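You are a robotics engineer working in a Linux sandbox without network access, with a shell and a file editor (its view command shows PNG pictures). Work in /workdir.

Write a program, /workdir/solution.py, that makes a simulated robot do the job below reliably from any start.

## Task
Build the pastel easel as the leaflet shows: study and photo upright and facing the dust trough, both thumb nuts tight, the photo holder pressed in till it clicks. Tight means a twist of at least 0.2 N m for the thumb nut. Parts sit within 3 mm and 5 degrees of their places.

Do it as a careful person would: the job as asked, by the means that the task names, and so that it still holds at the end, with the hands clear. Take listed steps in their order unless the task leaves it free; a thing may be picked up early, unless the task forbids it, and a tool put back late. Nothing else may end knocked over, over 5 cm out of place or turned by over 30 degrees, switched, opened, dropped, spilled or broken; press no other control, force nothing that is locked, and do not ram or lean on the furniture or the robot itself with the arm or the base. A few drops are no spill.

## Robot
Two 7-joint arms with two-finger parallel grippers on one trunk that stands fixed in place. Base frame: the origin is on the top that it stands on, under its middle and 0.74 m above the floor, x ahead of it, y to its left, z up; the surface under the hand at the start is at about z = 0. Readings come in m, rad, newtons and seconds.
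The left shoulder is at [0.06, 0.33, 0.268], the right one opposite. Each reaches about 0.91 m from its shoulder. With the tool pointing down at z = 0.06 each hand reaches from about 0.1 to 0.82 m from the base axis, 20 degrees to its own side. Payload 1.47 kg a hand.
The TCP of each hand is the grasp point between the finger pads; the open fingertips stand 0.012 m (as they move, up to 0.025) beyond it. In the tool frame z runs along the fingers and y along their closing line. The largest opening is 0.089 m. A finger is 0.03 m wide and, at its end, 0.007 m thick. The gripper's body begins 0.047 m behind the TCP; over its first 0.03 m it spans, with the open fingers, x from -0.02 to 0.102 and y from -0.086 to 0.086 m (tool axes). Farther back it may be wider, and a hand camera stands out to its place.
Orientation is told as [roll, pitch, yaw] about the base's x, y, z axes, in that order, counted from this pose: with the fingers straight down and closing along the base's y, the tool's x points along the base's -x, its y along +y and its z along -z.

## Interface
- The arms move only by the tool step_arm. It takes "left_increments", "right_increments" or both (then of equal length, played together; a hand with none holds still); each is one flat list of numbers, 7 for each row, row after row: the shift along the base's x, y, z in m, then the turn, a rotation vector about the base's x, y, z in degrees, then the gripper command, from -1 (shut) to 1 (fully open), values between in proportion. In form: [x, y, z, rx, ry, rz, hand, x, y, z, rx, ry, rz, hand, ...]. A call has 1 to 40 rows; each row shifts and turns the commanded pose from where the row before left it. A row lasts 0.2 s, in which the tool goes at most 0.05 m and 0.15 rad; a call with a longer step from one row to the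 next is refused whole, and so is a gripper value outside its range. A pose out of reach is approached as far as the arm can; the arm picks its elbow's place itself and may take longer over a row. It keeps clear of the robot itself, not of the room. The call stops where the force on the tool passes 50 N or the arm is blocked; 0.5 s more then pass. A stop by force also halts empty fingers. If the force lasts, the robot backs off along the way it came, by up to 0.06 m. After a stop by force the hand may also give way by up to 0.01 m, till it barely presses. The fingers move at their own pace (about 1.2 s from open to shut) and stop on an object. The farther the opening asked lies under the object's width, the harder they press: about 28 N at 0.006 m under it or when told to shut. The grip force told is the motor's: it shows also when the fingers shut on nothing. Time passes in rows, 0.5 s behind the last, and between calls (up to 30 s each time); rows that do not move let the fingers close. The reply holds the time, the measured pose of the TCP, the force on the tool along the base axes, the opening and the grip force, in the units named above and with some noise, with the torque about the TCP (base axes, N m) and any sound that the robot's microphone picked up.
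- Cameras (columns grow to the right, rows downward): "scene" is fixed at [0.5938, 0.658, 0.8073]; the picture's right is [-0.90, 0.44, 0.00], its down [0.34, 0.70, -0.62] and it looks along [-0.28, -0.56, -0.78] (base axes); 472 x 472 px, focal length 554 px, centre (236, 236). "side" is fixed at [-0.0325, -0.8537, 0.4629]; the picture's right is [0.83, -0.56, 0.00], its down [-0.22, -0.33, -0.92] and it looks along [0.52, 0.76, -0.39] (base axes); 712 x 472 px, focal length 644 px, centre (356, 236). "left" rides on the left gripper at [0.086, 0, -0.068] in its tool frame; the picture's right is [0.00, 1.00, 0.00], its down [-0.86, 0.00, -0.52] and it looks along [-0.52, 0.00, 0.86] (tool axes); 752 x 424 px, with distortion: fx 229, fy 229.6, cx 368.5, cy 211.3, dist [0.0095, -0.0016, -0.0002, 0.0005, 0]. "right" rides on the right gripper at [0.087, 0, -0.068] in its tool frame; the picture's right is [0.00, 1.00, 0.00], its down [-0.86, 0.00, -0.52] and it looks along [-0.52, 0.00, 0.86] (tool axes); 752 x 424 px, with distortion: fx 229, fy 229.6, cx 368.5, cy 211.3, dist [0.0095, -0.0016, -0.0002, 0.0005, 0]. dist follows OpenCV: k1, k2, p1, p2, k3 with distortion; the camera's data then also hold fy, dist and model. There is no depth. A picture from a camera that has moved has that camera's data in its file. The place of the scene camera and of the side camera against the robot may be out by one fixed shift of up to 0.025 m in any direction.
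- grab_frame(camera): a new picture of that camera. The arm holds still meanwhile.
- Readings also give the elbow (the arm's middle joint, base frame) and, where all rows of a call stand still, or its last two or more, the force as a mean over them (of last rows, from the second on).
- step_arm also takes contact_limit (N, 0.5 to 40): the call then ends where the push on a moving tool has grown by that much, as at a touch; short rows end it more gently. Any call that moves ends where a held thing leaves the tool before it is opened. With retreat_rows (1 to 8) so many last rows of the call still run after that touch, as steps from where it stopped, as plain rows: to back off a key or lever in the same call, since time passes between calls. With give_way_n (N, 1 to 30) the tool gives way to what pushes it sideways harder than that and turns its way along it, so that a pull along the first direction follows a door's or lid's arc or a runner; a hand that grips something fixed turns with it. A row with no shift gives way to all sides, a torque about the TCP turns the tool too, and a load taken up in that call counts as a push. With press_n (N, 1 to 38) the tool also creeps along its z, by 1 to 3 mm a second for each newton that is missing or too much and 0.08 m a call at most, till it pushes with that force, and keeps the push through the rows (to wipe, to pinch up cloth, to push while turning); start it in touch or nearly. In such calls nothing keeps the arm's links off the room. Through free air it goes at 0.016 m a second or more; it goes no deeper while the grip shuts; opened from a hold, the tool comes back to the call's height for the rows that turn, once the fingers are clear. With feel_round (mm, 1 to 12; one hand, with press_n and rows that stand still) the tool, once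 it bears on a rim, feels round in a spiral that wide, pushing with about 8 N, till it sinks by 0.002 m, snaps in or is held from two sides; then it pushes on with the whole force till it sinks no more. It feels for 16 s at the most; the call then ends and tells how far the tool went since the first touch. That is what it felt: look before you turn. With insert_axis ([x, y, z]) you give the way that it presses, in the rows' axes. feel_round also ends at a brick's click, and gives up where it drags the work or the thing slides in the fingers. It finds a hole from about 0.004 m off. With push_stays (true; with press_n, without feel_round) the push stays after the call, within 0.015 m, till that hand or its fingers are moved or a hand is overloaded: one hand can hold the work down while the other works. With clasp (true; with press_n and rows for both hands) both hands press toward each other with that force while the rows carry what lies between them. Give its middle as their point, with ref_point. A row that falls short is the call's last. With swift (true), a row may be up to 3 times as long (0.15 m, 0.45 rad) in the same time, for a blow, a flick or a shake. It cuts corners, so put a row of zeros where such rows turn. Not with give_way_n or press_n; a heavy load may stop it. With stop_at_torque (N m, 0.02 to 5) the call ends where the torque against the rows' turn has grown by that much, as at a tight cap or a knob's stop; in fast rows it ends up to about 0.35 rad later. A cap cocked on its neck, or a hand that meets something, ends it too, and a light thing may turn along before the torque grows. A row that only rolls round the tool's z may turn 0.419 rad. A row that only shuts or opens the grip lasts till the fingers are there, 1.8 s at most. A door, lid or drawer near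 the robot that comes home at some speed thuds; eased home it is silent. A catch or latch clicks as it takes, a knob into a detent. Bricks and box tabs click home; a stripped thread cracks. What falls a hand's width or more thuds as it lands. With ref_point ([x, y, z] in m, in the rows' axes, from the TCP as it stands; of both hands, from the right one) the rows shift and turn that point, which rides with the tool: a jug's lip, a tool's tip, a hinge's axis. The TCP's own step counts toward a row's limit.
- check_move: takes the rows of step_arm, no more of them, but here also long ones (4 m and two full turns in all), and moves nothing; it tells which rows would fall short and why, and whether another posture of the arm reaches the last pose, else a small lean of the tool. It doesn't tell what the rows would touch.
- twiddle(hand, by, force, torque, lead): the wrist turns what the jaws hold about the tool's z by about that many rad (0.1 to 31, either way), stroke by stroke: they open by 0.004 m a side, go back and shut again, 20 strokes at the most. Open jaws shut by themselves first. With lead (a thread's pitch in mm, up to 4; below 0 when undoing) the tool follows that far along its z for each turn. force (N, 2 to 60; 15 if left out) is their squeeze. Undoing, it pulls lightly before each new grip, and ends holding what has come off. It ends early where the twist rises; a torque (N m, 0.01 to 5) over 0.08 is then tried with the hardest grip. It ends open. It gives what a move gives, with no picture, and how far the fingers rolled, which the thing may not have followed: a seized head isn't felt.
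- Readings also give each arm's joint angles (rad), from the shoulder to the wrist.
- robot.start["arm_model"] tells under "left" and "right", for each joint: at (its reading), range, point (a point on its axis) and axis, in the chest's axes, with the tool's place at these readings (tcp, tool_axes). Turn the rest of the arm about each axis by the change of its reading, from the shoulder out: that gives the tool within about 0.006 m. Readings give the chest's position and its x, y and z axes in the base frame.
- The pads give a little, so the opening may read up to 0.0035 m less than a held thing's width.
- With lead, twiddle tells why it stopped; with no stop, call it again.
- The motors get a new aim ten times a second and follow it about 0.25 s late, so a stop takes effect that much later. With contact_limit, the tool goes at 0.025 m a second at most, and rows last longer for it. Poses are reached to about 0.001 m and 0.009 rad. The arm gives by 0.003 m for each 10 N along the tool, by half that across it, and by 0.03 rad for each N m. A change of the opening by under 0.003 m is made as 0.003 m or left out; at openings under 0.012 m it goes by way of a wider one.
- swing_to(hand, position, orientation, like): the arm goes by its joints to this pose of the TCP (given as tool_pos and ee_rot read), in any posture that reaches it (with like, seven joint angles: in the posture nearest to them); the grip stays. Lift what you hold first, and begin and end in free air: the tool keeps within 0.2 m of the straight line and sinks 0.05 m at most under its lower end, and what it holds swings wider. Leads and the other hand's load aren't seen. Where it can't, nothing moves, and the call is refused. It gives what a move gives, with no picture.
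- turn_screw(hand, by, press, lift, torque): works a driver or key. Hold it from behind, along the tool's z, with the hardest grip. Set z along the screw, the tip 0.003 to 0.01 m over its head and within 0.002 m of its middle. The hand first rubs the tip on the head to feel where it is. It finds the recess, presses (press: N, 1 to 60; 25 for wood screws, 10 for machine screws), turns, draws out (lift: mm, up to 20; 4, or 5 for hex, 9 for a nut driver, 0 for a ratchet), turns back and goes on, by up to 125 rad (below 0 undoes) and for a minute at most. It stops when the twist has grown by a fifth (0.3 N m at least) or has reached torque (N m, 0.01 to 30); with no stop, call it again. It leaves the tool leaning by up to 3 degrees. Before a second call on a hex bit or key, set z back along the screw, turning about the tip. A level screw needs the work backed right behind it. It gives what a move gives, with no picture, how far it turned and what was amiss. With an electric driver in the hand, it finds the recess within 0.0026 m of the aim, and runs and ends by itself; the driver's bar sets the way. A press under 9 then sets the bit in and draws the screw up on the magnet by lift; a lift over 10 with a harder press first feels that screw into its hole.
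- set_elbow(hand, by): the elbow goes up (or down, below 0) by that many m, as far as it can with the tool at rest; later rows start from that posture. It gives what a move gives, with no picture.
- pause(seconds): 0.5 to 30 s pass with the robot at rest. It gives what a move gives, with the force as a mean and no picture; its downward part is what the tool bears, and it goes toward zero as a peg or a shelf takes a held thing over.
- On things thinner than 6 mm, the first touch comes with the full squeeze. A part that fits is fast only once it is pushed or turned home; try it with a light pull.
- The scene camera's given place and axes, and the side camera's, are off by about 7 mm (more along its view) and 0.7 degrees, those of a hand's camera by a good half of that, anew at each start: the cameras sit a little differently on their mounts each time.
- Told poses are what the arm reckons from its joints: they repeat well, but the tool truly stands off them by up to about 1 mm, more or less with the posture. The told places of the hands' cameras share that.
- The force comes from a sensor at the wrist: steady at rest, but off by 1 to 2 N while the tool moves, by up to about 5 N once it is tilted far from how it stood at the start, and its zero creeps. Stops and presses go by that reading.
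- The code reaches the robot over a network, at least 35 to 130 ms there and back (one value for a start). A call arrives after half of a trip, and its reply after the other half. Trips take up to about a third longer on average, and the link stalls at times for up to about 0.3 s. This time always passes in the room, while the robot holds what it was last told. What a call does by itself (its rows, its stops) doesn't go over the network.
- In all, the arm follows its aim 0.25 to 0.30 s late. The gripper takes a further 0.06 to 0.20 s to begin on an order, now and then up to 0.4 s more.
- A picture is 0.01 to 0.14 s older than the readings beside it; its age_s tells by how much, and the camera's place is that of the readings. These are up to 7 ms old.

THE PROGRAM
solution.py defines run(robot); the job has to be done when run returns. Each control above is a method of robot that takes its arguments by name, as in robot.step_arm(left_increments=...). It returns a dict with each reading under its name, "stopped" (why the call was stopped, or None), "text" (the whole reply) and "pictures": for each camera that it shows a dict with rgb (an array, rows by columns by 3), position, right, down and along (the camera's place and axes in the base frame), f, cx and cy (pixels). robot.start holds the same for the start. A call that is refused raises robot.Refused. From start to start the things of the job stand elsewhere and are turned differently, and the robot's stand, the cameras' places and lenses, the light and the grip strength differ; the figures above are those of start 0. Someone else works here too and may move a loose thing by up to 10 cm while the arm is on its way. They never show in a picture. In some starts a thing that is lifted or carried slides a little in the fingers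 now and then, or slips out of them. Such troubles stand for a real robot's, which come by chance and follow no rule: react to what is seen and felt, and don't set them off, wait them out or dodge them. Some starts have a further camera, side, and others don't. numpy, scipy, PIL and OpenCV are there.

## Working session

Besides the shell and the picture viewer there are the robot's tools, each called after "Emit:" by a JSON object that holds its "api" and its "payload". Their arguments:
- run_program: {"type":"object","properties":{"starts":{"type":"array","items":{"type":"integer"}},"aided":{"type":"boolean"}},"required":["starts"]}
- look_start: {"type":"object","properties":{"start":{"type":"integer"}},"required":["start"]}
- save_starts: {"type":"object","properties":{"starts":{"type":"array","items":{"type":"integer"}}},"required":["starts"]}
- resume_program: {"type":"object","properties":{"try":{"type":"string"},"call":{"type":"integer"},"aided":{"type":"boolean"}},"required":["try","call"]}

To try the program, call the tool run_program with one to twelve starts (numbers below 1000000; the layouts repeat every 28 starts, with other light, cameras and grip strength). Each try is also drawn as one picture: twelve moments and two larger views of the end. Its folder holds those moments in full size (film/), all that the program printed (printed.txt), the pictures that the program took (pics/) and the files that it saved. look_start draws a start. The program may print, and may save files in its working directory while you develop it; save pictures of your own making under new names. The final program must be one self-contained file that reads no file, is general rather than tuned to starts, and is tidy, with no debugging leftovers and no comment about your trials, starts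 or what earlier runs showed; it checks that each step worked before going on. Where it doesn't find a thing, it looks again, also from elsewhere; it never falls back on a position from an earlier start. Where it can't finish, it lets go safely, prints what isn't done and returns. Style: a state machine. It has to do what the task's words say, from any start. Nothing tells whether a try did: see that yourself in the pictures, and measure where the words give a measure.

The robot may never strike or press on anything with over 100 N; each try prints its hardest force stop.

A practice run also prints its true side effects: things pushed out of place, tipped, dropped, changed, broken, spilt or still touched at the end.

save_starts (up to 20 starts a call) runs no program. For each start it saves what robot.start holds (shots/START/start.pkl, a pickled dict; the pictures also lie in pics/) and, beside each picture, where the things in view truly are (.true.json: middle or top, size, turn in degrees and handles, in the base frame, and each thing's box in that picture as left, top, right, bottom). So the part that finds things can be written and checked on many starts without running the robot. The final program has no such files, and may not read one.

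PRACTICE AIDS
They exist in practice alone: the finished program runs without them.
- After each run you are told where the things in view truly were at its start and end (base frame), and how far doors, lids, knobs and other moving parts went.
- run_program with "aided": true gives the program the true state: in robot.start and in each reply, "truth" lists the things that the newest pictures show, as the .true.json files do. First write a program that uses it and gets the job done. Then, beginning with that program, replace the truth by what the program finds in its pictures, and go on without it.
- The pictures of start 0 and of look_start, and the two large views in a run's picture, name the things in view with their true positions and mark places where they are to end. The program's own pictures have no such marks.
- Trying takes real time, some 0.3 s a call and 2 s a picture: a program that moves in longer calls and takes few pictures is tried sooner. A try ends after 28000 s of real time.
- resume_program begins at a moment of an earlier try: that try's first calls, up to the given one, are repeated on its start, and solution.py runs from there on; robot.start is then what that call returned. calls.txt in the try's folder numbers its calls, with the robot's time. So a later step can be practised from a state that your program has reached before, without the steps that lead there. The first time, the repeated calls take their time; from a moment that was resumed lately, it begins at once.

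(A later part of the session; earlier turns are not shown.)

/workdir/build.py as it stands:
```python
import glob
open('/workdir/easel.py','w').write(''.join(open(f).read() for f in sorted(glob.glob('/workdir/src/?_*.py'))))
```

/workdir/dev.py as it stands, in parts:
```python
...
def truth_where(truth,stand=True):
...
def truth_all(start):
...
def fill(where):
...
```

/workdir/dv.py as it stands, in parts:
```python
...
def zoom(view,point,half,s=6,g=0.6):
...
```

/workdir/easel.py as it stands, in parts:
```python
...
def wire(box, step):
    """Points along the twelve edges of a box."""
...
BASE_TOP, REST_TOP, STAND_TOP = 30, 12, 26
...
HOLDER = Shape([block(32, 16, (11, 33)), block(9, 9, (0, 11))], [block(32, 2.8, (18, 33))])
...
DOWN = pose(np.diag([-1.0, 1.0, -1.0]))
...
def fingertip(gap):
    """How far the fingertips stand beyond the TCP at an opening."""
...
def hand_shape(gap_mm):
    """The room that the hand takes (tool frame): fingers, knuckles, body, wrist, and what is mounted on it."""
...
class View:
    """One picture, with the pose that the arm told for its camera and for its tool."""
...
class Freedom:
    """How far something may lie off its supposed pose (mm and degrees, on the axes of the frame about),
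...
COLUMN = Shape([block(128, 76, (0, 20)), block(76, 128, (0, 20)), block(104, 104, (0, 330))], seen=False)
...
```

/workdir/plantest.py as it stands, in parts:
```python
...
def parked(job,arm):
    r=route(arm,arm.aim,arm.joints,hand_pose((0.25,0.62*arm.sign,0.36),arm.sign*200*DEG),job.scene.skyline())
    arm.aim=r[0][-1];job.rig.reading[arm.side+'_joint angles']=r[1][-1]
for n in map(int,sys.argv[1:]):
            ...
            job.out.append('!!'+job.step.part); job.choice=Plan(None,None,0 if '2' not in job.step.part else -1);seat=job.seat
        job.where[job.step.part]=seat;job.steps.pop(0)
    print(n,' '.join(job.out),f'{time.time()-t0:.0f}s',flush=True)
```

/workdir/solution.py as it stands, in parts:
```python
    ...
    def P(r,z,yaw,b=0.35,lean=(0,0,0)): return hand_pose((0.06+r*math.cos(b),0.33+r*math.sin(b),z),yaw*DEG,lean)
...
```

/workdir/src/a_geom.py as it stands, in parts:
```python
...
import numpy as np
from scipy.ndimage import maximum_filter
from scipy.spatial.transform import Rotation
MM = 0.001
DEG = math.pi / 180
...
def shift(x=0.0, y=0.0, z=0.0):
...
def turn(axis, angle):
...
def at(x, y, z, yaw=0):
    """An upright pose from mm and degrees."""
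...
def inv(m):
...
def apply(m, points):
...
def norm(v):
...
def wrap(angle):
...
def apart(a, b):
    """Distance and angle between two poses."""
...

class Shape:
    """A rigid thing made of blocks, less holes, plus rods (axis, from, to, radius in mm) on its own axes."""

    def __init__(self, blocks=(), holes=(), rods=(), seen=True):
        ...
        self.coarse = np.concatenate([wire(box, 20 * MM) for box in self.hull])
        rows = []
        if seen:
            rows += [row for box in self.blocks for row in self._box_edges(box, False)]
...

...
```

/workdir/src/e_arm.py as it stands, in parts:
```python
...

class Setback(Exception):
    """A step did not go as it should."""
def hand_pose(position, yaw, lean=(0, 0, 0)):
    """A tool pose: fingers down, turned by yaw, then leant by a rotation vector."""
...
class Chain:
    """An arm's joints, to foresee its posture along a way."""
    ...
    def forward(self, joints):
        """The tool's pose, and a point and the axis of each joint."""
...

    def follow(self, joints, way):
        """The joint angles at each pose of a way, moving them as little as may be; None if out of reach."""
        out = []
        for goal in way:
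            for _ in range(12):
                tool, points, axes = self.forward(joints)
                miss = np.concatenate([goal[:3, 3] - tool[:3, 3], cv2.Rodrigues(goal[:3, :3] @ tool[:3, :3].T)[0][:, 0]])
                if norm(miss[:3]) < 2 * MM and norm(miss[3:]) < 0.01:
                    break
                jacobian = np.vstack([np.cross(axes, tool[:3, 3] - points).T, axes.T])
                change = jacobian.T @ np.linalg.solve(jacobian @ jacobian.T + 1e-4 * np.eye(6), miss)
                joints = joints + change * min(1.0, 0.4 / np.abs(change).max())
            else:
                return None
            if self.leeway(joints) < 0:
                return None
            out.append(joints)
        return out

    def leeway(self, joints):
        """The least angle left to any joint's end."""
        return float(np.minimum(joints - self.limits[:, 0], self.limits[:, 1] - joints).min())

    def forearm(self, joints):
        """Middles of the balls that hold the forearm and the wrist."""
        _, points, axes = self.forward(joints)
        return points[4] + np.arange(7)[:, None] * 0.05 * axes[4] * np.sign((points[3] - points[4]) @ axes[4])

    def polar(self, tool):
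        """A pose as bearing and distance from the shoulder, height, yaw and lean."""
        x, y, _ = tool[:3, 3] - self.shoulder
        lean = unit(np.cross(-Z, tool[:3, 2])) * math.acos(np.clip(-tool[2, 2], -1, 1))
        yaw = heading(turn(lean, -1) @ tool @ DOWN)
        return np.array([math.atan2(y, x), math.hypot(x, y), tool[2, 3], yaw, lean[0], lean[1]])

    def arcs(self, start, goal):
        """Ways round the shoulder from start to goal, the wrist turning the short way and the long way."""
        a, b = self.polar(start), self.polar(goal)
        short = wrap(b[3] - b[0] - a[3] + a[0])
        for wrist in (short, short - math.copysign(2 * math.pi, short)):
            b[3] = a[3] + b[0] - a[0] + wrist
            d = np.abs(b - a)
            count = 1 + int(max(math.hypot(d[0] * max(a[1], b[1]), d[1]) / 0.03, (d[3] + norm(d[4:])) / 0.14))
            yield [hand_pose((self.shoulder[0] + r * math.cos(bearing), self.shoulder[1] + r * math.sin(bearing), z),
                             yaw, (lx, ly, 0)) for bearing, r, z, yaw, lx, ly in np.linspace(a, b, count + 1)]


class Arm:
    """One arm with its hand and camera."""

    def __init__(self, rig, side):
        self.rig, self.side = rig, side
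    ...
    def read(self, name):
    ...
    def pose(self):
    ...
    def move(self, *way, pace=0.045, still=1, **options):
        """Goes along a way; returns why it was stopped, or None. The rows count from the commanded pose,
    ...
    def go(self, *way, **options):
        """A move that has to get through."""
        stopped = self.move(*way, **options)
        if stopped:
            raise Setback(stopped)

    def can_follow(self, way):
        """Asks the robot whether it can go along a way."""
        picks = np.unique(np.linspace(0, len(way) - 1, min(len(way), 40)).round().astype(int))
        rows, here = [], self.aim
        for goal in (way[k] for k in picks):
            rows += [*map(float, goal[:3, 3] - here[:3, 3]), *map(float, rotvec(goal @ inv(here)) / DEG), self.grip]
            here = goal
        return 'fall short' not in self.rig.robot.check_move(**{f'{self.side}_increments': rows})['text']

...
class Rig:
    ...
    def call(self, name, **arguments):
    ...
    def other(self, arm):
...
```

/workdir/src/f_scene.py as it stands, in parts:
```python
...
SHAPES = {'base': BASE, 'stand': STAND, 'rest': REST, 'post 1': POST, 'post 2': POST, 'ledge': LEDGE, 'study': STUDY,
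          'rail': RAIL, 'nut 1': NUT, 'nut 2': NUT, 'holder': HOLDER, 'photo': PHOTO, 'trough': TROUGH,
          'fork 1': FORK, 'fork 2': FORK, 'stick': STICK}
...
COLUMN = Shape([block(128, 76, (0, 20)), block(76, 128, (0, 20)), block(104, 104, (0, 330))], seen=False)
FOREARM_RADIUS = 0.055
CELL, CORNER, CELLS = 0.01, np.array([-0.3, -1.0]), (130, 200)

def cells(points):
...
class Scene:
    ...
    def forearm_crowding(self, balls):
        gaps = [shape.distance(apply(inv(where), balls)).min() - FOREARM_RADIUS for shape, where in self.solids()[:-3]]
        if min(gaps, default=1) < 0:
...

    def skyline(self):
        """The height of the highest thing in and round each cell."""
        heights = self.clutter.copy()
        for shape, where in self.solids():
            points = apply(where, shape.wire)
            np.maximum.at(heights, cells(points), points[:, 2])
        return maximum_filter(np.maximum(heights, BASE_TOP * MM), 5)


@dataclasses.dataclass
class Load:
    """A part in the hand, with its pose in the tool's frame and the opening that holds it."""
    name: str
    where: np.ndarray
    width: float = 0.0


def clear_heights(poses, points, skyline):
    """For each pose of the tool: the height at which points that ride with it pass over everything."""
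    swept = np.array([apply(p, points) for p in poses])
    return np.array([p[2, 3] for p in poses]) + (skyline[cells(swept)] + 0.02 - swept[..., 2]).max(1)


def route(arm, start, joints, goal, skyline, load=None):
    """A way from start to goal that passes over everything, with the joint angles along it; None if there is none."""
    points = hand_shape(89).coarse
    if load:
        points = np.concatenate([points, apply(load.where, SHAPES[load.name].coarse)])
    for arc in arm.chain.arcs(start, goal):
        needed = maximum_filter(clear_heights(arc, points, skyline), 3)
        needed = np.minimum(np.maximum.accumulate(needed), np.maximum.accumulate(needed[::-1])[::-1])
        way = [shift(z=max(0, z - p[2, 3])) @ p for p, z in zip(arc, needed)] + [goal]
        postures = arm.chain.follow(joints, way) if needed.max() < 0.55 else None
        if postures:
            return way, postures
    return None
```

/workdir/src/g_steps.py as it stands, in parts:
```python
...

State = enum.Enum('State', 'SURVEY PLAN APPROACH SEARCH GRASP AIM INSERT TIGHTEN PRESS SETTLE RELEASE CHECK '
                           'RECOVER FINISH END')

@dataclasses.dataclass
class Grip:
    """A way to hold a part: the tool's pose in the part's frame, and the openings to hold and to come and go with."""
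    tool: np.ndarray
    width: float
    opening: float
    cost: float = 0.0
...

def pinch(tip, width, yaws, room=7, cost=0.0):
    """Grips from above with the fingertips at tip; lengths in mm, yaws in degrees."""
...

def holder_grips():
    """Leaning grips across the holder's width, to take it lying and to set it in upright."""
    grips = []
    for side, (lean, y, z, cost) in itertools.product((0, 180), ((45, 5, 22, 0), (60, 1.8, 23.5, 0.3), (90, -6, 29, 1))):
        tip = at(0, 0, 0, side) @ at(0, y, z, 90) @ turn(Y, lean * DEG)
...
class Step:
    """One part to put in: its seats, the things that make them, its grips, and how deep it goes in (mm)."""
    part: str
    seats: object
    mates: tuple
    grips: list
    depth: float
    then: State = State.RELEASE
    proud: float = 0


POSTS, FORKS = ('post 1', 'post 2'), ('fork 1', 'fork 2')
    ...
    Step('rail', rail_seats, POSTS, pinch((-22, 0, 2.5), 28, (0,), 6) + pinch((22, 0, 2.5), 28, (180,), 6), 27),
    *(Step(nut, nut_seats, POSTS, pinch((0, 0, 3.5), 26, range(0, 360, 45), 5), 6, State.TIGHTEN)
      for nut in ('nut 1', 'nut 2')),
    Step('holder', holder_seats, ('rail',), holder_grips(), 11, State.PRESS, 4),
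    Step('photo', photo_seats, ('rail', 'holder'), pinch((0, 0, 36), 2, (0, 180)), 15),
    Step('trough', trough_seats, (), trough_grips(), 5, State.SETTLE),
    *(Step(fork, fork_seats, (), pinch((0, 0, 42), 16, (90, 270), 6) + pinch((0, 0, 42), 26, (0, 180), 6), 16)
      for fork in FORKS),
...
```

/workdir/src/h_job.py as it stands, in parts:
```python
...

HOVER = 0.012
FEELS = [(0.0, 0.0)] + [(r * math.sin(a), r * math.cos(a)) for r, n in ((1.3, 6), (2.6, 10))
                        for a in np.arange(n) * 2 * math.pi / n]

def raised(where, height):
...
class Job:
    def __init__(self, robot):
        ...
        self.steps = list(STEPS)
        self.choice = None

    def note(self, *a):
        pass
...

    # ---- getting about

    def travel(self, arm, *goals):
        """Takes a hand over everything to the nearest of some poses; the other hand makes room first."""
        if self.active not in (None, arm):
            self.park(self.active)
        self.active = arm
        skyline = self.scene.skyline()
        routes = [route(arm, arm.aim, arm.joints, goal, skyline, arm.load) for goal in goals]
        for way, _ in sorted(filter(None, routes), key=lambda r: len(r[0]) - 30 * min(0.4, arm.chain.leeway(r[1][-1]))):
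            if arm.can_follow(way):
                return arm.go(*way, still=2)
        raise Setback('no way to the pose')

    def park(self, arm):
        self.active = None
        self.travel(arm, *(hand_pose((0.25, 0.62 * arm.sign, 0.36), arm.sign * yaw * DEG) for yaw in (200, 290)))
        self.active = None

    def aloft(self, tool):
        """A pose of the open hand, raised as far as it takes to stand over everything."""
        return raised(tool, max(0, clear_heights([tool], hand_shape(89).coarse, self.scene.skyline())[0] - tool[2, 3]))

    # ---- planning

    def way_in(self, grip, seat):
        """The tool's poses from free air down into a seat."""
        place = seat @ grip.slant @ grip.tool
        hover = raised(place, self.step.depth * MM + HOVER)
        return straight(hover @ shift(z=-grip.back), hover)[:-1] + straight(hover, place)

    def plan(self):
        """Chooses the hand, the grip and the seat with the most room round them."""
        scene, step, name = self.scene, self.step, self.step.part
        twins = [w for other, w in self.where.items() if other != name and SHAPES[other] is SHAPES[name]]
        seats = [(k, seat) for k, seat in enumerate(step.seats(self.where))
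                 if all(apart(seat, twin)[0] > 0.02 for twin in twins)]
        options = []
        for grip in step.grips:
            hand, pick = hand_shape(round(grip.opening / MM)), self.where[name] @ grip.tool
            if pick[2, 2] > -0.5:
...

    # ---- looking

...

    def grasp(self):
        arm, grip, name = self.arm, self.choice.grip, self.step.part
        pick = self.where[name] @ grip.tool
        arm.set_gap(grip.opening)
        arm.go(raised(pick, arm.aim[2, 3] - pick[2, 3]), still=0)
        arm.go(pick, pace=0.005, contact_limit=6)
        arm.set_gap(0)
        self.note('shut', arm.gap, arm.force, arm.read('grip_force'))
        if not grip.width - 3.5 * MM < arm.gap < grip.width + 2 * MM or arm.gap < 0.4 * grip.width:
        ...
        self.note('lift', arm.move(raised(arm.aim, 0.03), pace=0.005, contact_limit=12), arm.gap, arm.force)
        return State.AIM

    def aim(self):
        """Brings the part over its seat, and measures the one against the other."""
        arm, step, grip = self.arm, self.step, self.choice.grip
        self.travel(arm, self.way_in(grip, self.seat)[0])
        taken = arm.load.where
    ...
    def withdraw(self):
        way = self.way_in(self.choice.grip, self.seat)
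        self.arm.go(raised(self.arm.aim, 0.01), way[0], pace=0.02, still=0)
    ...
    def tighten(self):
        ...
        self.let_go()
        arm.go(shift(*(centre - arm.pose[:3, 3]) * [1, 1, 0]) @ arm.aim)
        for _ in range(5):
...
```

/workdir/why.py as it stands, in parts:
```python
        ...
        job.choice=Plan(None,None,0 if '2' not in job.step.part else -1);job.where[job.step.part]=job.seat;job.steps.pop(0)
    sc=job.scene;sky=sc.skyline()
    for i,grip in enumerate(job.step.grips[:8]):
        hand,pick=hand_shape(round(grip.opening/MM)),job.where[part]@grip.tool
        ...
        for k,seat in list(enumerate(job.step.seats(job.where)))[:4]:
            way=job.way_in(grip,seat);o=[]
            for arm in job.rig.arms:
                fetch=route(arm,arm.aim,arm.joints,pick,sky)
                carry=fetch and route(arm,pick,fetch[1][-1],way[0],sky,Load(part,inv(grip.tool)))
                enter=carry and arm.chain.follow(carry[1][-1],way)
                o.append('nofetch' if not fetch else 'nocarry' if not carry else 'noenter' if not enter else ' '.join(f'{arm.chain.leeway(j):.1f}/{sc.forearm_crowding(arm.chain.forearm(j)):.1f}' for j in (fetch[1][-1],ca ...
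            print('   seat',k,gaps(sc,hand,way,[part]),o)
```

```bash
cd /workdir
python3 - <<'E'
p='src/e_arm.py';s=open(p).read()
a=s.index("    def follow(self");b=s.index("    def polar")
s=s[:a]+'''    def follow(self, joints, way):
        """The joint angles at each pose of a way, moving them as little as may be; None if out of reach."""
        out = []
        for goal in way:
            for _ in range(12):
                tool, points, axes = self.forward(joints)
                miss = np.concatenate([goal[:3, 3] - tool[:3, 3], cv2.Rodrigues(goal[:3, :3] @ tool[:3, :3].T)[0][:, 0]])
                if norm(miss[:3]) < 2 * MM and norm(miss[3:]) < 0.01:
                    break
                jacobian = np.vstack([np.cross(axes, tool[:3, 3] - points).T, axes.T])
                for _ in range(2):
                    change = jacobian.T @ np.linalg.solve(jacobian @ jacobian.T + 1e-4 * np.eye(6), miss)
                    if joints[ELBOW] < self.limits[ELBOW, 1] or change[ELBOW] < 0:
                        break
                    jacobian[:, ELBOW] = 0
                joints = joints + change * min(1.0, 0.4 / np.abs(change).max())
                joints[ELBOW] = min(joints[ELBOW], self.limits[ELBOW, 1])
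            else:
                return None
            if self.leeway(joints) < 0:
                return None
            out.append(joints)
        return out

    def leeway(self, joints):
        """The least angle left to a joint's end; the elbow may fold up fully."""
        left = np.minimum(joints - self.limits[:, 0], self.limits[:, 1] - joints)
        left[ELBOW] = joints[ELBOW] - self.limits[ELBOW, 0] - 0.2
        return float(left.min())

    def forearm(self, joints):
        """Middles of the balls that hold the wrist and the forearm."""
        _, points, axes = self.forward(joints)
        return points[4] + np.arange(7)[:, None] * 0.05 * axes[4] * np.sign((points[3] - points[4]) @ axes[4])

    def cramp(self, joints):
        """A cost for a posture near the joints' ends, or with the wrist close to the shoulder."""
        wrist = self.forearm(joints)[0] - self.shoulder
        return 3 * max(0, 1 - self.leeway(joints) / 0.5) + max(0, 0.14 - norm(wrist[:2])) / 0.015

'''+s[b:]
a=s.index("    def arcs(self");b=s.index("class Arm:")
s=s[:a]+'''    def arcs(self, start, goal):
        """Ways round the shoulder from start to goal: the wrist turns the short way or the long way,
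        and evenly or while the hand bows out from the trunk."""
        a, b = self.polar(start), self.polar(goal)
        short = wrap(b[3] - b[0] - a[3] + a[0])
        for bow, wrist in itertools.product((0, 0.12), (short, short - math.copysign(2 * math.pi, short))):
            b[3] = a[3] + b[0] - a[0] + wrist
            d = np.abs(b - a)
            count = 1 + int(max(math.hypot(d[0] * max(a[1], b[1]), d[1]) / 0.03, (d[3] + norm(d[4:])) / 0.14))
            arc = [hand_pose((self.shoulder[0] + r * math.cos(bearing), self.shoulder[1] + r * math.sin(bearing), z),
                             yaw, (lx, ly, 0)) for bearing, r, z, yaw, lx, ly in np.linspace(a, b, count + 1)]
            out = np.arange(0, bow, 0.03)
            yield [shift(x) @ start for x in out] + [shift(bow) @ p for p in arc] + [shift(x) @ goal for x in out[::-1]]


'''+s[b:]
s=s.replace("class Setback(Exception):","ELBOW = 3\n\n\nclass Setback(Exception):").replace("arms\n\nELBOW","arms\n\nELBOW")
s=s.replace('''        stopped = self.move(*way, **options)
        if stopped:
            raise Setback(stopped)
''','''        stopped = self.move(*way, **options)
        distance, angle = apart(self.pose, way[-1])
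        if stopped or distance > 4 * MM or angle > 0.04:
            raise Setback(stopped or 'the arm fell short')

    def raise_elbow(self):
        """Long turns of the wrist let the elbow sink sideways; this sets it up again."""
        if abs(self.joints[4]) > 0.3:
            self.rig.call('set_elbow', hand=self.side, by=0.3)
            self.aim = self.pose
''')
s=s.replace('''        return 'fall short' not in self.rig.robot.check_move(**{f'{self.side}_increments': rows})['text']''','''        return 'fall short' not in self.rig.robot.check_move(**{f'{self.side}_increments': rows})['text']''')
open(p,'w').write(s)

p='src/f_scene.py';s=open(p).read()
a=s.index("    def skyline");
s=s[:a]+'''    def skyline(self):
        """The height of the highest thing in and round each cell: without the robot, which keeps its
        hands clear of itself, and with it."""
        heights, layers = self.clutter.copy(), []
        for solids in (self.solids()[:-len(self.robot)], self.robot):
            for shape, where in solids:
                points = apply(where, shape.skin)
                np.maximum.at(heights, cells(points), points[:, 2])
            layers.append(maximum_filter(heights, 5))
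        return layers


@dataclasses.dataclass
class Load:
    """A part in the hand, with its pose in the tool's frame and the opening that holds it."""
    name: str
    where: np.ndarray
    width: float = 0.0


def clear_heights(poses, skyline, load=None):
    """For each pose of the tool: the height at which the open hand and its load pass over everything."""
    riders = [hand_shape(89).coarse] + ([apply(load.where, SHAPES[load.name].coarse)] if load else [])
    lacking = []
    for points, heights in zip(riders, skyline):
        swept = np.array([apply(p, points) for p in poses])
        lacking.append((np.maximum(heights[cells(swept)], BASE_TOP * MM) + 0.02 - swept[..., 2]).max(1))
    return np.array([p[2, 3] for p in poses]) + np.max(lacking, 0)


def routes(arm, start, joints, goal, skyline, load=None):
    """Ways from start to goal that pass over everything, each with the joint angles at its end."""
    for arc in arm.chain.arcs(start, goal):
        needed = maximum_filter(clear_heights(arc, skyline, load), 3)
        needed = np.minimum(np.maximum.accumulate(needed), np.maximum.accumulate(needed[::-1])[::-1])
        way = [shift(z=max(0, z - p[2, 3])) @ p for p, z in zip(arc, needed)] + [goal]
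        postures = arm.chain.follow(joints, way) if needed.max() < 0.55 else None
        if postures:
            yield way, postures[-1]
'''
s=s.replace("for shape, where in self.solids()[:-3]]","\n                for shape, where in self.solids()[:-len(self.robot)]]").replace("FOREARM_RADIUS \n","FOREARM_RADIUS\n")
open(p,'w').write(s)
p='src/a_geom.py';s=open(p).read()
s=s.replace('''        rows = []
        if seen:''','''        self.skin = np.concatenate([grid(box, 15 * MM) for box in self.hull])
        rows = []
        if seen:''')
s=s.replace('''class Shape:''','''def grid(box, step):
    """Points all through a box."""
    return np.stack(np.meshgrid(*(np.linspace(a, b, 2 + int((b - a) / step)) for a, b in box.T)), -1).reshape(-1, 3)


class Shape:''')
s=s.replace("self.skin =","self.bulk =")
open(p,'w').write(s)
p='src/f_scene.py';s=open(p).read().replace("shape.skin","shape.bulk");open(p,'w').write(s)

p='src/g_steps.py';s=open(p).read()
a=s.index("def pinch");b=s.index("def holder_grips")
s=s[:a]+'''def pinch(tip, width, yaws, room=7, cost=0.0, leans=(0,)):
    """Grips from above with the fingertips at tip, or higher by what a lean takes; in mm and degrees."""
    return [Grip(at(*tip, yaw) @ at(0, 0, 15.5 * abs(math.sin(lean * DEG))) @ turn(Y, lean * DEG) @ DOWN
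                 @ shift(z=-fingertip(width * MM)), width * MM, (width + 2 * room) * MM, cost + abs(lean) / 15)
            for yaw in yaws for lean in leans]


def table_grips(shape, where):
    """Grips across a part as it lies, just to set it down elsewhere."""
    grips, size = [], (shape.hi - shape.lo) / MM
    middle, floor = apply(where, shape.middle) / MM, apply(where, shape.coarse)[:, 2].min() / MM
    for axis, width in zip(where[:3, :3].T, size):
        if abs(axis[2]) < 0.5 and width < 70:
            yaw = math.atan2(axis[1], axis[0]) / DEG
            grips += pinch((*middle[:2], floor + 2.5), width, (yaw - 90, yaw + 90), 6, leans=(0, -20, 20))
    return [dataclasses.replace(grip, tool=inv(where) @ grip.tool) for grip in grips]


'''+s[b:]
s=s.replace("(60, 1.8, 23.5, 0.3), (90, -6, 29, 1))","(60, 1.8, 26, 0.5))")
s=s.replace("range(0, 360, 45), 5), 6, State","range(0, 360, 45), 5, leans=(0, -15, 15)), 6, State")
s=s.replace("pinch((0, 0, 42), 16, (90, 270), 6) + pinch((0, 0, 42), 26, (0, 180), 6), 16)","pinch((0, 0, 42), 16, (90, 270), 6, leans=(0, -15, 15))\n           + pinch((0, 0, 42), 26, (0, 180), 6, leans=(0, -15, 15)), 16)")
s=s.replace("    mates: tuple\n","").replace("its seats, the things that make them, its grips","its seats, its grips")
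for m in ("(), ","POSTS, ","FORKS, ","('rail',), ","('rail', 'holder'), "): s=s.replace("_seats, "+m,"_seats, ")
s=s.replace("AIM INSERT TIGHTEN","AIM INSERT SET_DOWN TIGHTEN")
open(p,'w').write(s)

p='src/h_job.py';s=open(p).read()
a=s.index("    # ---- getting about");b=s.index("    # ---- looking")
s=s[:a]+'''    # ---- getting about

    def engage(self, arm):
        """Makes room for an arm by parking the other."""
        if self.active not in (None, arm):
            self.park(self.active)
        self.active = arm

    def travel(self, arm, *goals):
        """Takes a hand over everything to the handiest of some poses."""
        self.engage(arm)
        skyline = self.scene.skyline()
        searches = [routes(arm, arm.aim, arm.joints, goal, skyline, arm.load) for goal in goals]
        for batch in itertools.zip_longest(*searches):
            for way, _ in sorted(filter(None, batch), key=lambda r: len(r[0]) + 5 * arm.chain.cramp(r[1])):
                if arm.can_follow(way):
                    return arm.go(*way, still=2)
        raise Setback('no way to the pose')

    def park(self, arm):
        self.active = None
        self.travel(arm, *(hand_pose((0.25, 0.62 * arm.sign, 0.36), arm.sign * yaw * DEG) for yaw in (200, 290)))
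        arm.raise_elbow()
        self.active = None

    def aloft(self, tool):
        """A pose of the open hand, raised as far as it takes to stand over everything."""
        return raised(tool, max(0, clear_heights([tool], self.scene.skyline())[0] - tool[2, 3]))

    # ---- planning

    def plan(self):
        """Chooses how to take the next part; one that lies badly is first set down where there is room."""
        if self.active:
            self.active.raise_elbow()
        choice = self.best_plan(self.step, self.where[self.step.part])
        if choice.cost > AWKWARD and self.step.movable:
            aside = self.step_aside()
            detour = self.best_plan(aside, self.where[aside.part])
            if detour.cost + 3 < choice.cost:
                self.steps.insert(0, aside)
                choice = detour
        if choice.cost == math.inf:
            raise Setback(f'there is no way to hold the {self.step.part}')
        self.note('plan', self.step.part, round(choice.cost, 2), choice.arm.side, [g is choice.grip for g in self.step.grips].index(True), choice.seat)
        self.choice = choice
        return State.APPROACH

    def best_plan(self, step, where, good=0.0):
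        """The hand, the grip and the seat with the most room round them, for a part that lies at where."""
        scene, name = self.scene, step.part
        twins = [w for other, w in self.where.items() if other != name and SHAPES[other] is SHAPES[name]]
        seats = [(k, seat) for k, seat in enumerate(step.seats(self.where))
                 if all(apart(seat, twin)[0] > 0.02 for twin in twins)]
        options, known = [], {}
        for grip in step.grips:
            hand, pick = hand_shape(round(grip.opening / MM)), where @ grip.tool
            cost = grip.cost + scene.crowding(hand, straight(raised(pick, 0.2), pick), [name]) if pick[2, 2] < -0.4 else math.inf
            for k, seat in seats if cost < math.inf else ():
                way = way_in(step, grip, seat)
                key = (np.round(way[-1], 3) + 0.0).tobytes()
                if key not in known:
                    known[key] = scene.crowding(hand, way, [name])
                options += [(cost + known[key] + 20 * max(0, 0.02 - arm.sign * pick[1, 3]), Plan(arm, grip, k), way)
                            for arm in self.rig.arms]
        best, skyline, fetches = Plan(None, None, 0), scene.skyline(), {}
        for cost, option, way in sorted(options, key=lambda option: option[0]):
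            if cost < best.cost - 0.3 and best.cost > good and option.key not in self.banned:
                arm, pick = option.arm, where @ option.grip.tool
                if option.key[:2] not in fetches:
                    fetches[option.key[:2]] = next(routes(arm, arm.aim, arm.joints, pick, skyline), None)
                option.cost = cost + self.strain(arm, fetches[option.key[:2]], way, skyline, Load(name, inv(option.grip.tool)))
                best = min(best, option, key=lambda plan: plan.cost)
        return best

    def strain(self, arm, fetch, way, skyline, load):
        """A cost for the postures of an arm that fetches a part and takes it along a way in."""
        carry = fetch and next(routes(arm, fetch[0][-1], fetch[1], way[0], skyline, load), None)
        enter = carry and arm.chain.follow(carry[1], way)
        if not enter:
            return math.inf
        return (len(fetch[0]) + len(carry[0])) / 200 + sum(
            arm.chain.cramp(joints) + self.scene.forearm_crowding(arm.chain.forearm(joints))
            for joints in (fetch[1], carry[1], enter[-1]))

    def step_aside(self):
        """A step that sets the next part down on a free patch of the table, lying so that it is easy to take."""
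        where, shape = self.where[self.step.part], SHAPES[self.step.part]
        middle = apply(where, shape.middle)
        lying = shift(-middle[0], -middle[1], -apply(where, shape.coarse)[:, 2].min()) @ where
        spots = []
        for (x, y), yaw in itertools.product(self.scene.free_patches(shape.radius), range(0, 360, 45)):
            spot = shift(x, y) @ turn(Z, yaw * DEG) @ lying
            if len(spots) < 4 and self.best_plan(self.step, spot, good=3.5).cost < 3.5:
                spots.append(spot)
        return Step(self.step.part, lambda _: spots, table_grips(shape, where), 0, State.SET_DOWN)

'''+s[b:]
s=s.replace('''@dataclasses.dataclass
class Plan:
    arm: Arm
    grip: Grip
    seat: int
''','''def way_in(step, grip, seat):
    """The tool's poses from free air down into a seat."""
    place = seat @ grip.slant @ grip.tool
    hover = raised(place, step.depth * MM + HOVER)
    return straight(hover @ shift(z=-grip.back), hover)[:-1] + straight(hover, place)


@dataclasses.dataclass
class Plan:
    arm: Arm
    grip: Grip
    seat: int
    cost: float = math.inf

    @property
    def key(self):
        return self.arm.side, id(self.grip), self.seat
''')
s=s.replace("HOVER = 0.012\n","HOVER = 0.012\nAWKWARD = 5.5\n")
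s=s.replace("        self.choice = None\n","        self.choice = None\n        self.banned = set()\n",1)
s=s.replace("self.way_in(grip, self.seat)","way_in(step, grip, self.seat)").replace("self.way_in(self.choice.grip, self.seat)","way_in(self.step, self.choice.grip, self.seat)")
s=s.replace('''        arm, grip, name = self.arm, self.choice.grip, self.step.part
        pick = self.where[name] @ grip.tool
''','''        arm, grip, name = self.arm, self.choice.grip, self.step.part
        pick = self.where[name] @ grip.tool
        if not self.feasible(pick):
            self.note('BANNED')
            self.banned.add(self.choice.key)
            return State.PLAN
''')
s=s.replace('''    def grasp(self):''','''    def feasible(self, pick):
        """Asks the robot whether it can take the part and bring it to its seat."""
        arm, grip = self.arm, self.choice.grip
        way, down = way_in(self.step, grip, self.seat), arm.chain.follow(arm.joints, [pick])
        carries = routes(arm, pick, down[0], way[0], self.scene.skyline(), Load(self.step.part, inv(grip.tool))) if down else ()
        return any(arm.can_follow([pick] + carry + way) for carry, _ in carries)

    def grasp(self):''')
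s=s.replace('''        return State.AIM

    def aim''','''        return State.AIM if self.step.depth else State.SET_DOWN

    def set_down(self):
        """Puts the part on the table."""
        arm = self.arm
        line = self.seat @ inv(arm.load.where)
        self.travel(arm, raised(line, HOVER))
        self.lower(line, -5 * MM, 2 * MM, 3)
        self.let_go()
        self.built.pop()
        arm.go(raised(arm.aim, 0.06), pace=0.02, still=0)
        self.steps.pop(0)
        return State.PLAN

    def aim''')
s=s.replace('''        arm.go(shift(*(centre - arm.pose[:3, 3]) * [1, 1, 0]) @ arm.aim)''','''        arm.go(hand_pose(centre + Z * (fingertip(self.choice.grip.width) - 3.5 * MM), arm.chain.polar(arm.aim)[3]), pace=0.005)''')
open(p,'w').write(s)

p='src/g_steps.py';s=open(p).read()
s=s.replace("    proud: float = 0\n","    proud: float = 0\n    movable: bool = False\n").replace("State.PRESS, 4)","State.PRESS, 4, True)")
open(p,'w').write(s)
p='src/f_scene.py';s=open(p).read()
s=s.replace('''

@dataclasses.dataclass
class Load:''','''
    def free_patches(self, radius, count=4):
        """The places in easy reach that have the most bare table round them."""
        room = distance_transform_edt(self.skyline()[1] < 2 * MM) * CELL
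        places = CORNER + (np.stack(np.indices(CELLS), -1) + 0.5) * CELL
        room[(np.abs(places - (0.37, 0.0)) > (0.17, 0.5)).any(-1)] = 0
        patches = []
        while len(patches) < count and room.max() > radius:
            patches.append(places[np.unravel_index(room.argmax(), CELLS)])
            room[np.linalg.norm(places - patches[-1], axis=-1) < 0.12] = 0
        return patches


@dataclasses.dataclass
class Load:''')
open(p,'w').write(s)
p='src/a_geom.py';s=open(p).read().replace("import maximum_filter","import distance_transform_edt, maximum_filter");open(p,'w').write(s)

s=open('plantest.py').read()
s=s.replace("r=route(arm,arm.aim,arm.joints,hand_pose((0.25,0.62*arm.sign,0.36),arm.sign*200*DEG),job.scene.skyline())","r=next(routes(arm,arm.aim,arm.joints,hand_pose((0.25,0.62*arm.sign,0.36),arm.sign*200*DEG),job.scene.skyline()))").replace("=r[1][-1]","=r[1]")
s=s.replace("        job.where[job.step.part]=seat;","        if job.step.depth==0: job.out.append(str(seat[:2,3].round(2)))\n        job.where[job.step.part]=seat;")
open('plantest.py','w').write(s)
s=open('why.py').read()
s=s.replace("job.way_in(grip,seat)","way_in(job.step,grip,seat)").replace("fetch=route(arm,arm.aim,arm.joints,pick,sky)","fetch=next(routes(arm,arm.aim,arm.joints,pick,sky),None)").replace("route(arm,pick,fetch[1][-1],way[0],sky,Load(part,inv(grip.tool)))","next(routes(arm,pick,fetch[1],way[0],sky,Load(part,inv(grip.tool))),None)").replace("carry[1][-1]","carry[1]").replace("fetch[1][-1]","fetch[1]").replace("leeway(j)","cramp(j)")
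open('why.py','w').write(s)
E
python3 build.py
(python3 plantest.py $(seq 0 13) > tmp/p1.txt 2>&1 &) ; python3 plantest.py $(seq 14 27) > tmp/p2.txt 2>&1; sleep 30; cat tmp/p1.txt tmp/p2.txt | sed 's/post //g;s/nut /n/g;s/fork /f/g'
```

```text
0 1:0.14l0 2:0.18l0 ledge:1.8r1 study:0.16l0 rail:0.71r1 n1:1.1l0 n2:1.0l0 holder:0.2l0 [ 0.54 -0.1 ] holder:0.96r1 photo:0.16l0 trough:1.44r12 f1:0.8l3 f2:1.01l6 stick:0.36r1 4s
1 1:0.16l0 2:0.2l0 ledge:1.82r1 study:0.16l1 rail:0.72r1 n1:1.14l0 n2:1.04l0 holder:2.54l2 photo:0.14l1 trough:1.44r12 f1:0.7l3 f2:0.18l3 stick:0.49r0 3s
2 1:0.14l0 2:0.14l1 ledge:1.87r1 study:0.14l1 rail:0.74r1 n1:2.93l5 n2:1.98l19 holder:0.91l1 photo:0.14l1 trough:1.49r12 f1:1.28l7 f2:1.16l4 stick:0.35r1 5s
3 1:0.24l0 2:0.16l0 ledge:1.92r0 study:0.25l0 rail:0.51r1 n1:0.99l0 n2:1.1l0 holder:2.64l2 photo:0.25l0 trough:1.47r0 f1:0.67l3 f2:0.48l3 stick:0.45r0 3s
4 1:0.15l0 2:0.2l0 ledge:1.91r1 study:0.14l0 rail:0.57r0 n1:1.02l0 n2:1.1l12 holder:4.78r6 [ 0.55 -0.49] holder:0.93r1 photo:0.15l0 trough:1.79r14 f1:0.71l0 f2:0.21l0 stick:0.4r1 6s
5 1:0.15l0 2:1.2l2 ledge:1.79r1 study:0.22l0 rail:0.71r1 n1:1.01l0 n2:1.05l0 holder:1.49l3 photo:0.22l0 trough:1.66r1 f1:0.74l3 f2:0.18l3 stick:0.41r0 3s
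6 1:0.16l0 2:0.16l0 ledge:1.61r1 study:0.27l0 rail:0.43r1 n1:1.69l12 n2:1.05l0 holder:1.49l2 photo:0.29l0 trough:1.47r12 f1:1.64l4 f2:1.18l4 stick:0.36r1 4s
7 1:0.12l0 2:0.18l0 ledge:1.7r1 study:0.15l0 rail:0.77r0 n1:1.06l0 n2:1.15l9 holder:5.74l2 photo:0.14l0 trough:1.43r12 f1:0.78l0 f2:0.34l0 stick:0.41r0 4s
8 1:0.12l0 2:0.2l0 ledge:1.56r1 study:0.16l1 rail:0.49r1 n1:1.66l0 n2:1.7l18 holder:1.85l2 photo:0.16l1 trough:1.46r12 f1:0.81l0 f2:0.32l0 stick:0.36r1 5s
9 1:0.18l0 2:0.17l0 ledge:1.83r1 study:0.18l0 rail:0.72r1 n1:1.15l0 n2:1.14l21 holder:0.36l6 [0.55 0.49] holder:1.48l3 photo:0.18l0 trough:1.56r14 f1:0.66l3 f2:0.27l3 stick:0.39r0 4s
10 1:0.16l0 2:0.18l0 ledge:1.49r1 study:0.16l1 rail:0.58r0 n1:1.31l12 n2:1.11l6 holder:5.0l1 photo:0.14l1 trough:1.44r12 f1:0.7l3 f2:0.48l3 stick:0.34r1 4s
11 1:0.16l0 2:0.17l1 ledge:1.91r1 study:0.28l0 rail:0.69r1 n1:1.04l0 n2:1.05l0 holder:1.53l3 photo:0.18l1 trough:1.49r12 f1:0.69l3 f2:0.24l0 stick:0.38r0 3s
12 1:0.16l0 2:0.16l0 ledge:1.44r0 study:0.16l0 rail:0.43r1 n1:1.13l0 n2:1.14l0 holder:4.95r1 photo:0.16l0 trough:1.51r13 f1:0.66l3 f2:0.17l3 stick:0.44r0 3s
13 1:0.14l0 2:0.19l0 ledge:1.81r1 study:0.13l0 rail:0.52r1 n1:1.67l0 n2:1.69l18 holder:4.94l1 photo:0.14l0 trough:1.6r1 f1:0.64l3 f2:1.01l0 stick:0.42r1 5s
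14 1:0.12l0 2:0.19l0 ledge:1.69r0 study:0.14l0 rail:0.44r0 n1:1.05l0 n2:1.06l0 holder:2.53l3 photo:0.14l0 trough:1.43r12 f1:0.69l3 f2:0.21l3 stick:0.42r0 3s
15 1:0.13l0 2:0.2l0 ledge:1.53r0 study:0.16l0 rail:0.64r1 n1:1.05l0 n2:1.06l0 holder:2.85l3 photo:0.14l0 trough:1.51r12 f1:0.71l3 f2:0.21l3 stick:0.41r0 3s
16 1:0.22l0 2:0.16l0 ledge:1.55r0 study:0.22l0 rail:0.82r1 n1:2.23l12 n2:1.98l12 !!holder photo:0.24l0 trough:1.43r1 f1:0.68l3 f2:1.15l4 stick:0.4r1 7s
17 1:0.13l0 2:0.14l1 ledge:1.55r1 study:0.24l0 rail:0.46r1 n1:1.68l12 n2:1.68l0 holder:2.57l3 photo:0.26l0 trough:1.42r1 f1:0.7l3 f2:1.1l9 stick:0.34r1 5s
18 1:0.18l0 2:0.21l0 ledge:1.49r1 study:0.19l0 rail:0.47r0 n1:1.13l0 n2:1.07l0 holder:0.95l1 photo:0.2l0 trough:1.48r13 f1:0.69l3 f2:0.14l3 stick:0.36r1 3s
19 1:0.17l0 2:0.18l0 ledge:1.53r1 study:0.16l0 rail:0.44r1 n1:1.03l0 n2:1.13l0 holder:1.82l3 photo:0.16l0 trough:1.59r14 f1:0.72l0 f2:0.2l0 stick:0.42r0 3s
20 1:0.18l0 2:0.2l0 ledge:1.49r0 study:0.19l0 rail:0.48r1 n1:1.03l0 n2:1.04l0 holder:1.52l2 photo:0.18l0 trough:1.64r12 f1:0.69l3 f2:0.63l0 stick:0.42r0 3s
21 1:0.12l0 2:0.18l0 ledge:1.61r0 study:0.14l0 rail:0.74r1 n1:1.05l0 n2:1.02l0 !!holder photo:0.14l0 trough:1.44r12 f1:0.69l3 f2:0.2l3 stick:0.35r1 5s
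22 1:0.14l0 2:0.16l0 ledge:1.82r1 study:0.14l0 rail:0.55r1 n1:0.99l0 n2:1.0l0 holder:0.18l0 [ 0.55 -0.04] holder:1.0r1 photo:0.13l0 trough:1.6r2 f1:0.63l3 f2:0.67l3 stick:0.38r1 4s
23 1:0.19l0 2:0.2l0 ledge:1.62r0 study:0.2l0 rail:0.48r0 n1:1.03l0 n2:0.98l0 holder:2.28r0 [ 0.55 -0.49] holder:0.98r1 photo:0.2l0 trough:1.45r12 f1:0.71l3 f2:0.9l6 stick:0.36r1 6s
24 1:0.14l0 2:0.17l0 ledge:1.54r0 study:0.14l0 rail:4.28l0 n1:1.32l12 n2:1.06l6 !!holder photo:0.14l0 trough:1.51r13 f1:0.63l3 f2:0.97l6 stick:0.45r0 5s
25 1:0.25l0 2:0.14l0 ledge:1.58r1 study:0.25l0 rail:0.21r0 n1:1.68l12 n2:1.03l0 holder:0.12l6 [0.55 0.49] holder:0.92l1 photo:0.26l0 trough:1.42r1 f1:1.65l4 f2:1.16l4 stick:0.4r0 5s
26 1:0.16l0 2:1.44l1 ledge:1.89l0 study:0.16l0 rail:0.76r1 n1:1.09l12 n2:1.04l9 !!holder photo:0.14l0 trough:3.77l12 f1:0.71l0 f2:2.06l7 stick:0.43r0 5s
27 1:0.25l0 2:0.16l0 ledge:1.44r0 study:0.26l0 rail:0.74r0 n1:1.45l0 n2:1.15l0 holder:1.57l1 photo:0.28l0 trough:1.47r12 f1:1.68l4 f2:1.23l8 stick:0.37r1 4s
```

```bash
cd /workdir && sed -i 's/(0.37, 0.0)) > (0.17, 0.5)/(0.35, 0.0)) > (0.14, 0.5)/' src/f_scene.py && python3 build.py && python3 - <<'E'
s=open('why.py').read()
s=s.replace("    sc=job.scene;","    if os.environ.get('ASIDE'): job.steps.insert(0,job.step_aside());print([x[:2,3].round(2) for x in job.step.seats(0)])\n    sc=job.scene;").replace("grips[:8]","grips[:12]").replace("[:4]:","[:int(os.environ.get('NS',4))]:")
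open('why.py','w').write(s)
E
ASIDE=1 NS=1 python3 why.py 16:holder 21:holder 24:holder 26:holder | cut -c1-150 | paste - - | cut -c1-230
```

```text
--- 16 holder base [269.  85.   0.] [ 0.  0. 19.] part [203.4 457.7   8. ] [ 90.   0. -84.]	[array([ 0.23, -0.49]), array([ 0.23, -0.48]), array([ 0.21, -0.48]), array([ 0.2 , -0.48])]
0 pick fork 1:5 fork 2:0 stand:-0 table:4	   seat 0 table:4 ['nocarry', 'nofetch']
1 pick fork 1:-15 fork 2:-7 stand:-6 table:4	   seat 0 table:4 ['nocarry', 'nofetch']
2 pick stand:2 table:4	   seat 0 table:4 ['nofetch', 'nofetch']
3 pick fork 2:6 stand:-0 table:4	   seat 0 table:4 ['nocarry', 'nofetch']
4 pick stand:2 table:4	   seat 0 table:4 ['nofetch', 'nofetch']
5 pick fork 1:-13 fork 2:-7 stand:-6 table:4	   seat 0 table:4 ['nocarry', 'nofetch']
6 pick fork 1:-10 stand:-10 table:4	   seat 0 table:4 ['nocarry', 'nofetch']
7 pick fork 1:-9 fork 2:-11 stand:-11 table:4	   seat 0 table:4 ['nofetch', '1.6/0.0 0.0/0.0 0.0/0.0']
8 pick fork 1:-6 stand:-12 table:4	   seat 0 table:4 ['nocarry', 'nofetch']
9 pick fork 1:-10 stand:-10 table:4	   seat 0 table:4 ['nocarry', 'nofetch']
10 pick fork 1:-6 stand:-12 table:4	   seat 0 table:4 ['nocarry', 'nofetch']
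11 pick fork 1:-9 fork 2:-5 stand:-11 table:4	   seat 0 table:4 ['nofetch', '0.0/0.0 1.3/0.0 1.5/0.0']
--- 21 holder base [354.  46.   0.] [  0.   0. -75.] part [360.3 488.9   8. ] [ 90.   0. -15.]	[array([ 0.22, -0.48]), array([ 0.21, -0.48]), array([ 0.2 , -0.49]), array([ 0.2, -0.5])]
0 pick stand:2 table:4	   seat 0 table:4 ['nocarry', 'nofetch']
1 pick stand:5 table:4	   seat 0 table:4 ['nocarry', 'nofetch']
2 pick fork 1:0 stand:-4 table:4	   seat 0 table:4 ['nocarry', 'nofetch']
3 pick fork 1:3 fork 2:3 stand:2 table:4	   seat 0 table:4 ['nocarry', 'nofetch']
4 pick fork 1:-6 fork 2:-10 stand:-4 table:4	   seat 0 table:4 ['nocarry', 'nofetch']
5 pick stand:5 table:4	   seat 0 table:4 ['nocarry', 'nofetch']
6 pick fork 1:-8 stand:-10 table:4	   seat 0 table:4 ['nocarry', 'nofetch']
7 pick fork 1:4 stand:-11 table:4	   seat 0 table:4 ['nocarry', 'nofetch']
8 pick fork 1:-8 stand:-7 table:4	   seat 0 table:4 ['nocarry', 'nofetch']
9 pick fork 1:-8 stand:-10 table:4	   seat 0 table:4 ['nocarry', 'nofetch']
10 pick fork 1:-8 stand:-7 table:4	   seat 0 table:4 ['nocarry', 'nofetch']
11 pick fork 1:1 stand:-11 table:4	   seat 0 table:4 ['nocarry', 'nofetch']
--- 24 holder base [255.  95.   0.] [   0.    0. -166.] part [199.5 435.5   8. ] [ 90.   0. -35.]	[array([ 0.49, -0.48]), array([ 0.48, -0.48]), array([ 0.47, -0.49]), array([ 0.47, -0.5 ])]
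0 pick fork 2:2 stand:4 table:4	   seat 0 table:4 ['nofetch', 'nofetch']
1 pick fork 1:-8 fork 2:-8 stand:0 table:4	   seat 0 table:4 ['nocarry', 'nofetch']
2 pick stand:7 colL:-41 table:4	   seat 0 table:4 ['nofetch', '0.0/0.0 0.0/0.0 0.0/0.0']
3 pick fork 2:2 stand:4 colL:4 table:4	   seat 0 table:4 ['nofetch', 'nofetch']
4 pick stand:7 colL:-41 table:4	   seat 0 table:4 ['nofetch', '0.9/0.0 0.0/0.0 0.0/0.0']
5 pick fork 1:-2 fork 2:-8 stand:0 table:4	   seat 0 table:4 ['nocarry', 'nofetch']
6 pick fork 1:2 fork 2:3 stand:7 table:4	   seat 0 table:4 ['nofetch', 'nofetch']
7 pick fork 1:-9 fork 2:-3 stand:1 table:4	   seat 0 table:4 ['nocarry', 'nofetch']
8 pick colL:6 table:4	   seat 0 table:4 ['nofetch', 'nofetch']
9 pick fork 1:7 stand:7 table:4	   seat 0 table:4 ['nofetch', 'nofetch']
10 pick colL:6 table:4	   seat 0 table:4 ['nofetch', 'nofetch']
11 pick fork 1:-9 fork 2:3 stand:1 table:4	   seat 0 table:4 ['nocarry', 'nofetch']
--- 26 holder base [327. 215.   0.] [  0.   0. 163.] part [292.2 527.5   8. ] [90.  0. -4.]	[array([ 0.49, -0.48]), array([ 0.47, -0.48]), array([ 0.47, -0.49]), array([ 0.47, -0.51])]
0 pick fork 1:3 fork 2:-3 stand:-10 table:4	   seat 0 table:4 ['nocarry', 'nofetch']
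1 pick fork 1:5 fork 2:-15 stand:-11 table:4	   seat 0 table:4 ['nocarry', 'nofetch']
2 pick stand:-12 table:4	   seat 0 table:4 ['nocarry', 'nofetch']
3 pick fork 2:3 stand:-10 table:4	   seat 0 table:4 ['nocarry', 'nofetch']
4 pick stand:-12 table:4	   seat 0 table:4 ['nocarry', 'nofetch']
5 pick fork 1:4 fork 2:-13 stand:-11 table:4	   seat 0 table:4 ['nocarry', 'nofetch']
6 pick fork 2:-4 stand:-5 table:4	   seat 0 table:4 ['nocarry', 'nofetch']
7 pick fork 1:4 fork 2:-14 photo:-4 stand:-9 table:4	   seat 0 table:4 ['nocarry', 'nofetch']
8 pick stand:-3 table:4	   seat 0 table:4 ['nocarry', 'nofetch']
9 pick fork 2:2 stand:-5 table:4	   seat 0 table:4 ['nocarry', 'nofetch']
10 pick stand:-3 table:4	   seat 0 table:4 ['nocarry', 'nofetch']
11 pick fork 1:4 fork 2:-13 stand:-9 table:4	   seat 0 table:4 ['nocarry', 'nofetch']
```

```bash
cd /workdir && python3 - <<'E'
from dev import *
from dv import *
ims=[];ims2=[]
for n in (16,21,24,26):
    w=fill(truth_where(truth_all(n)));c=apply(w['holder'],HOLDER.middle)
    im=np.full((340,340,3),255,np.uint8)
    def px(P): return np.round(np.stack([170-(P[:,1]-c[1])*1000,170-(P[:,0]-c[0])*1000],-1)).astype(np.int32)
    for k,T in list(w.items())+[('col',shift(0.06,0.33))]:
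        sh=SHAPES.get(k,COLUMN)
        for b in sh.hull: cv2.polylines(im,[cv2.convexHull(px(apply(T,wire(b,1))))],True,(0,0,255) if k=='holder' else (0,0,0))
    ims.append(im)
    s=load(f'shots/{n}/start.pkl');v=View(s['pictures']['scene'],Freedom(np.ones(6)))
    ims2.append(zoom(v,c,42,4)[::-1,::-1])
    print(n,np.round(apply(inv(w['stand']),c)*1000))
sheet(ims+ims2,4)
E
```

```text
16 [ -76. -109.    8.]
21 [-133.  -30.    8.]
24 [ -49. -132.    8.]
26 [   3. -107.    8.]
```

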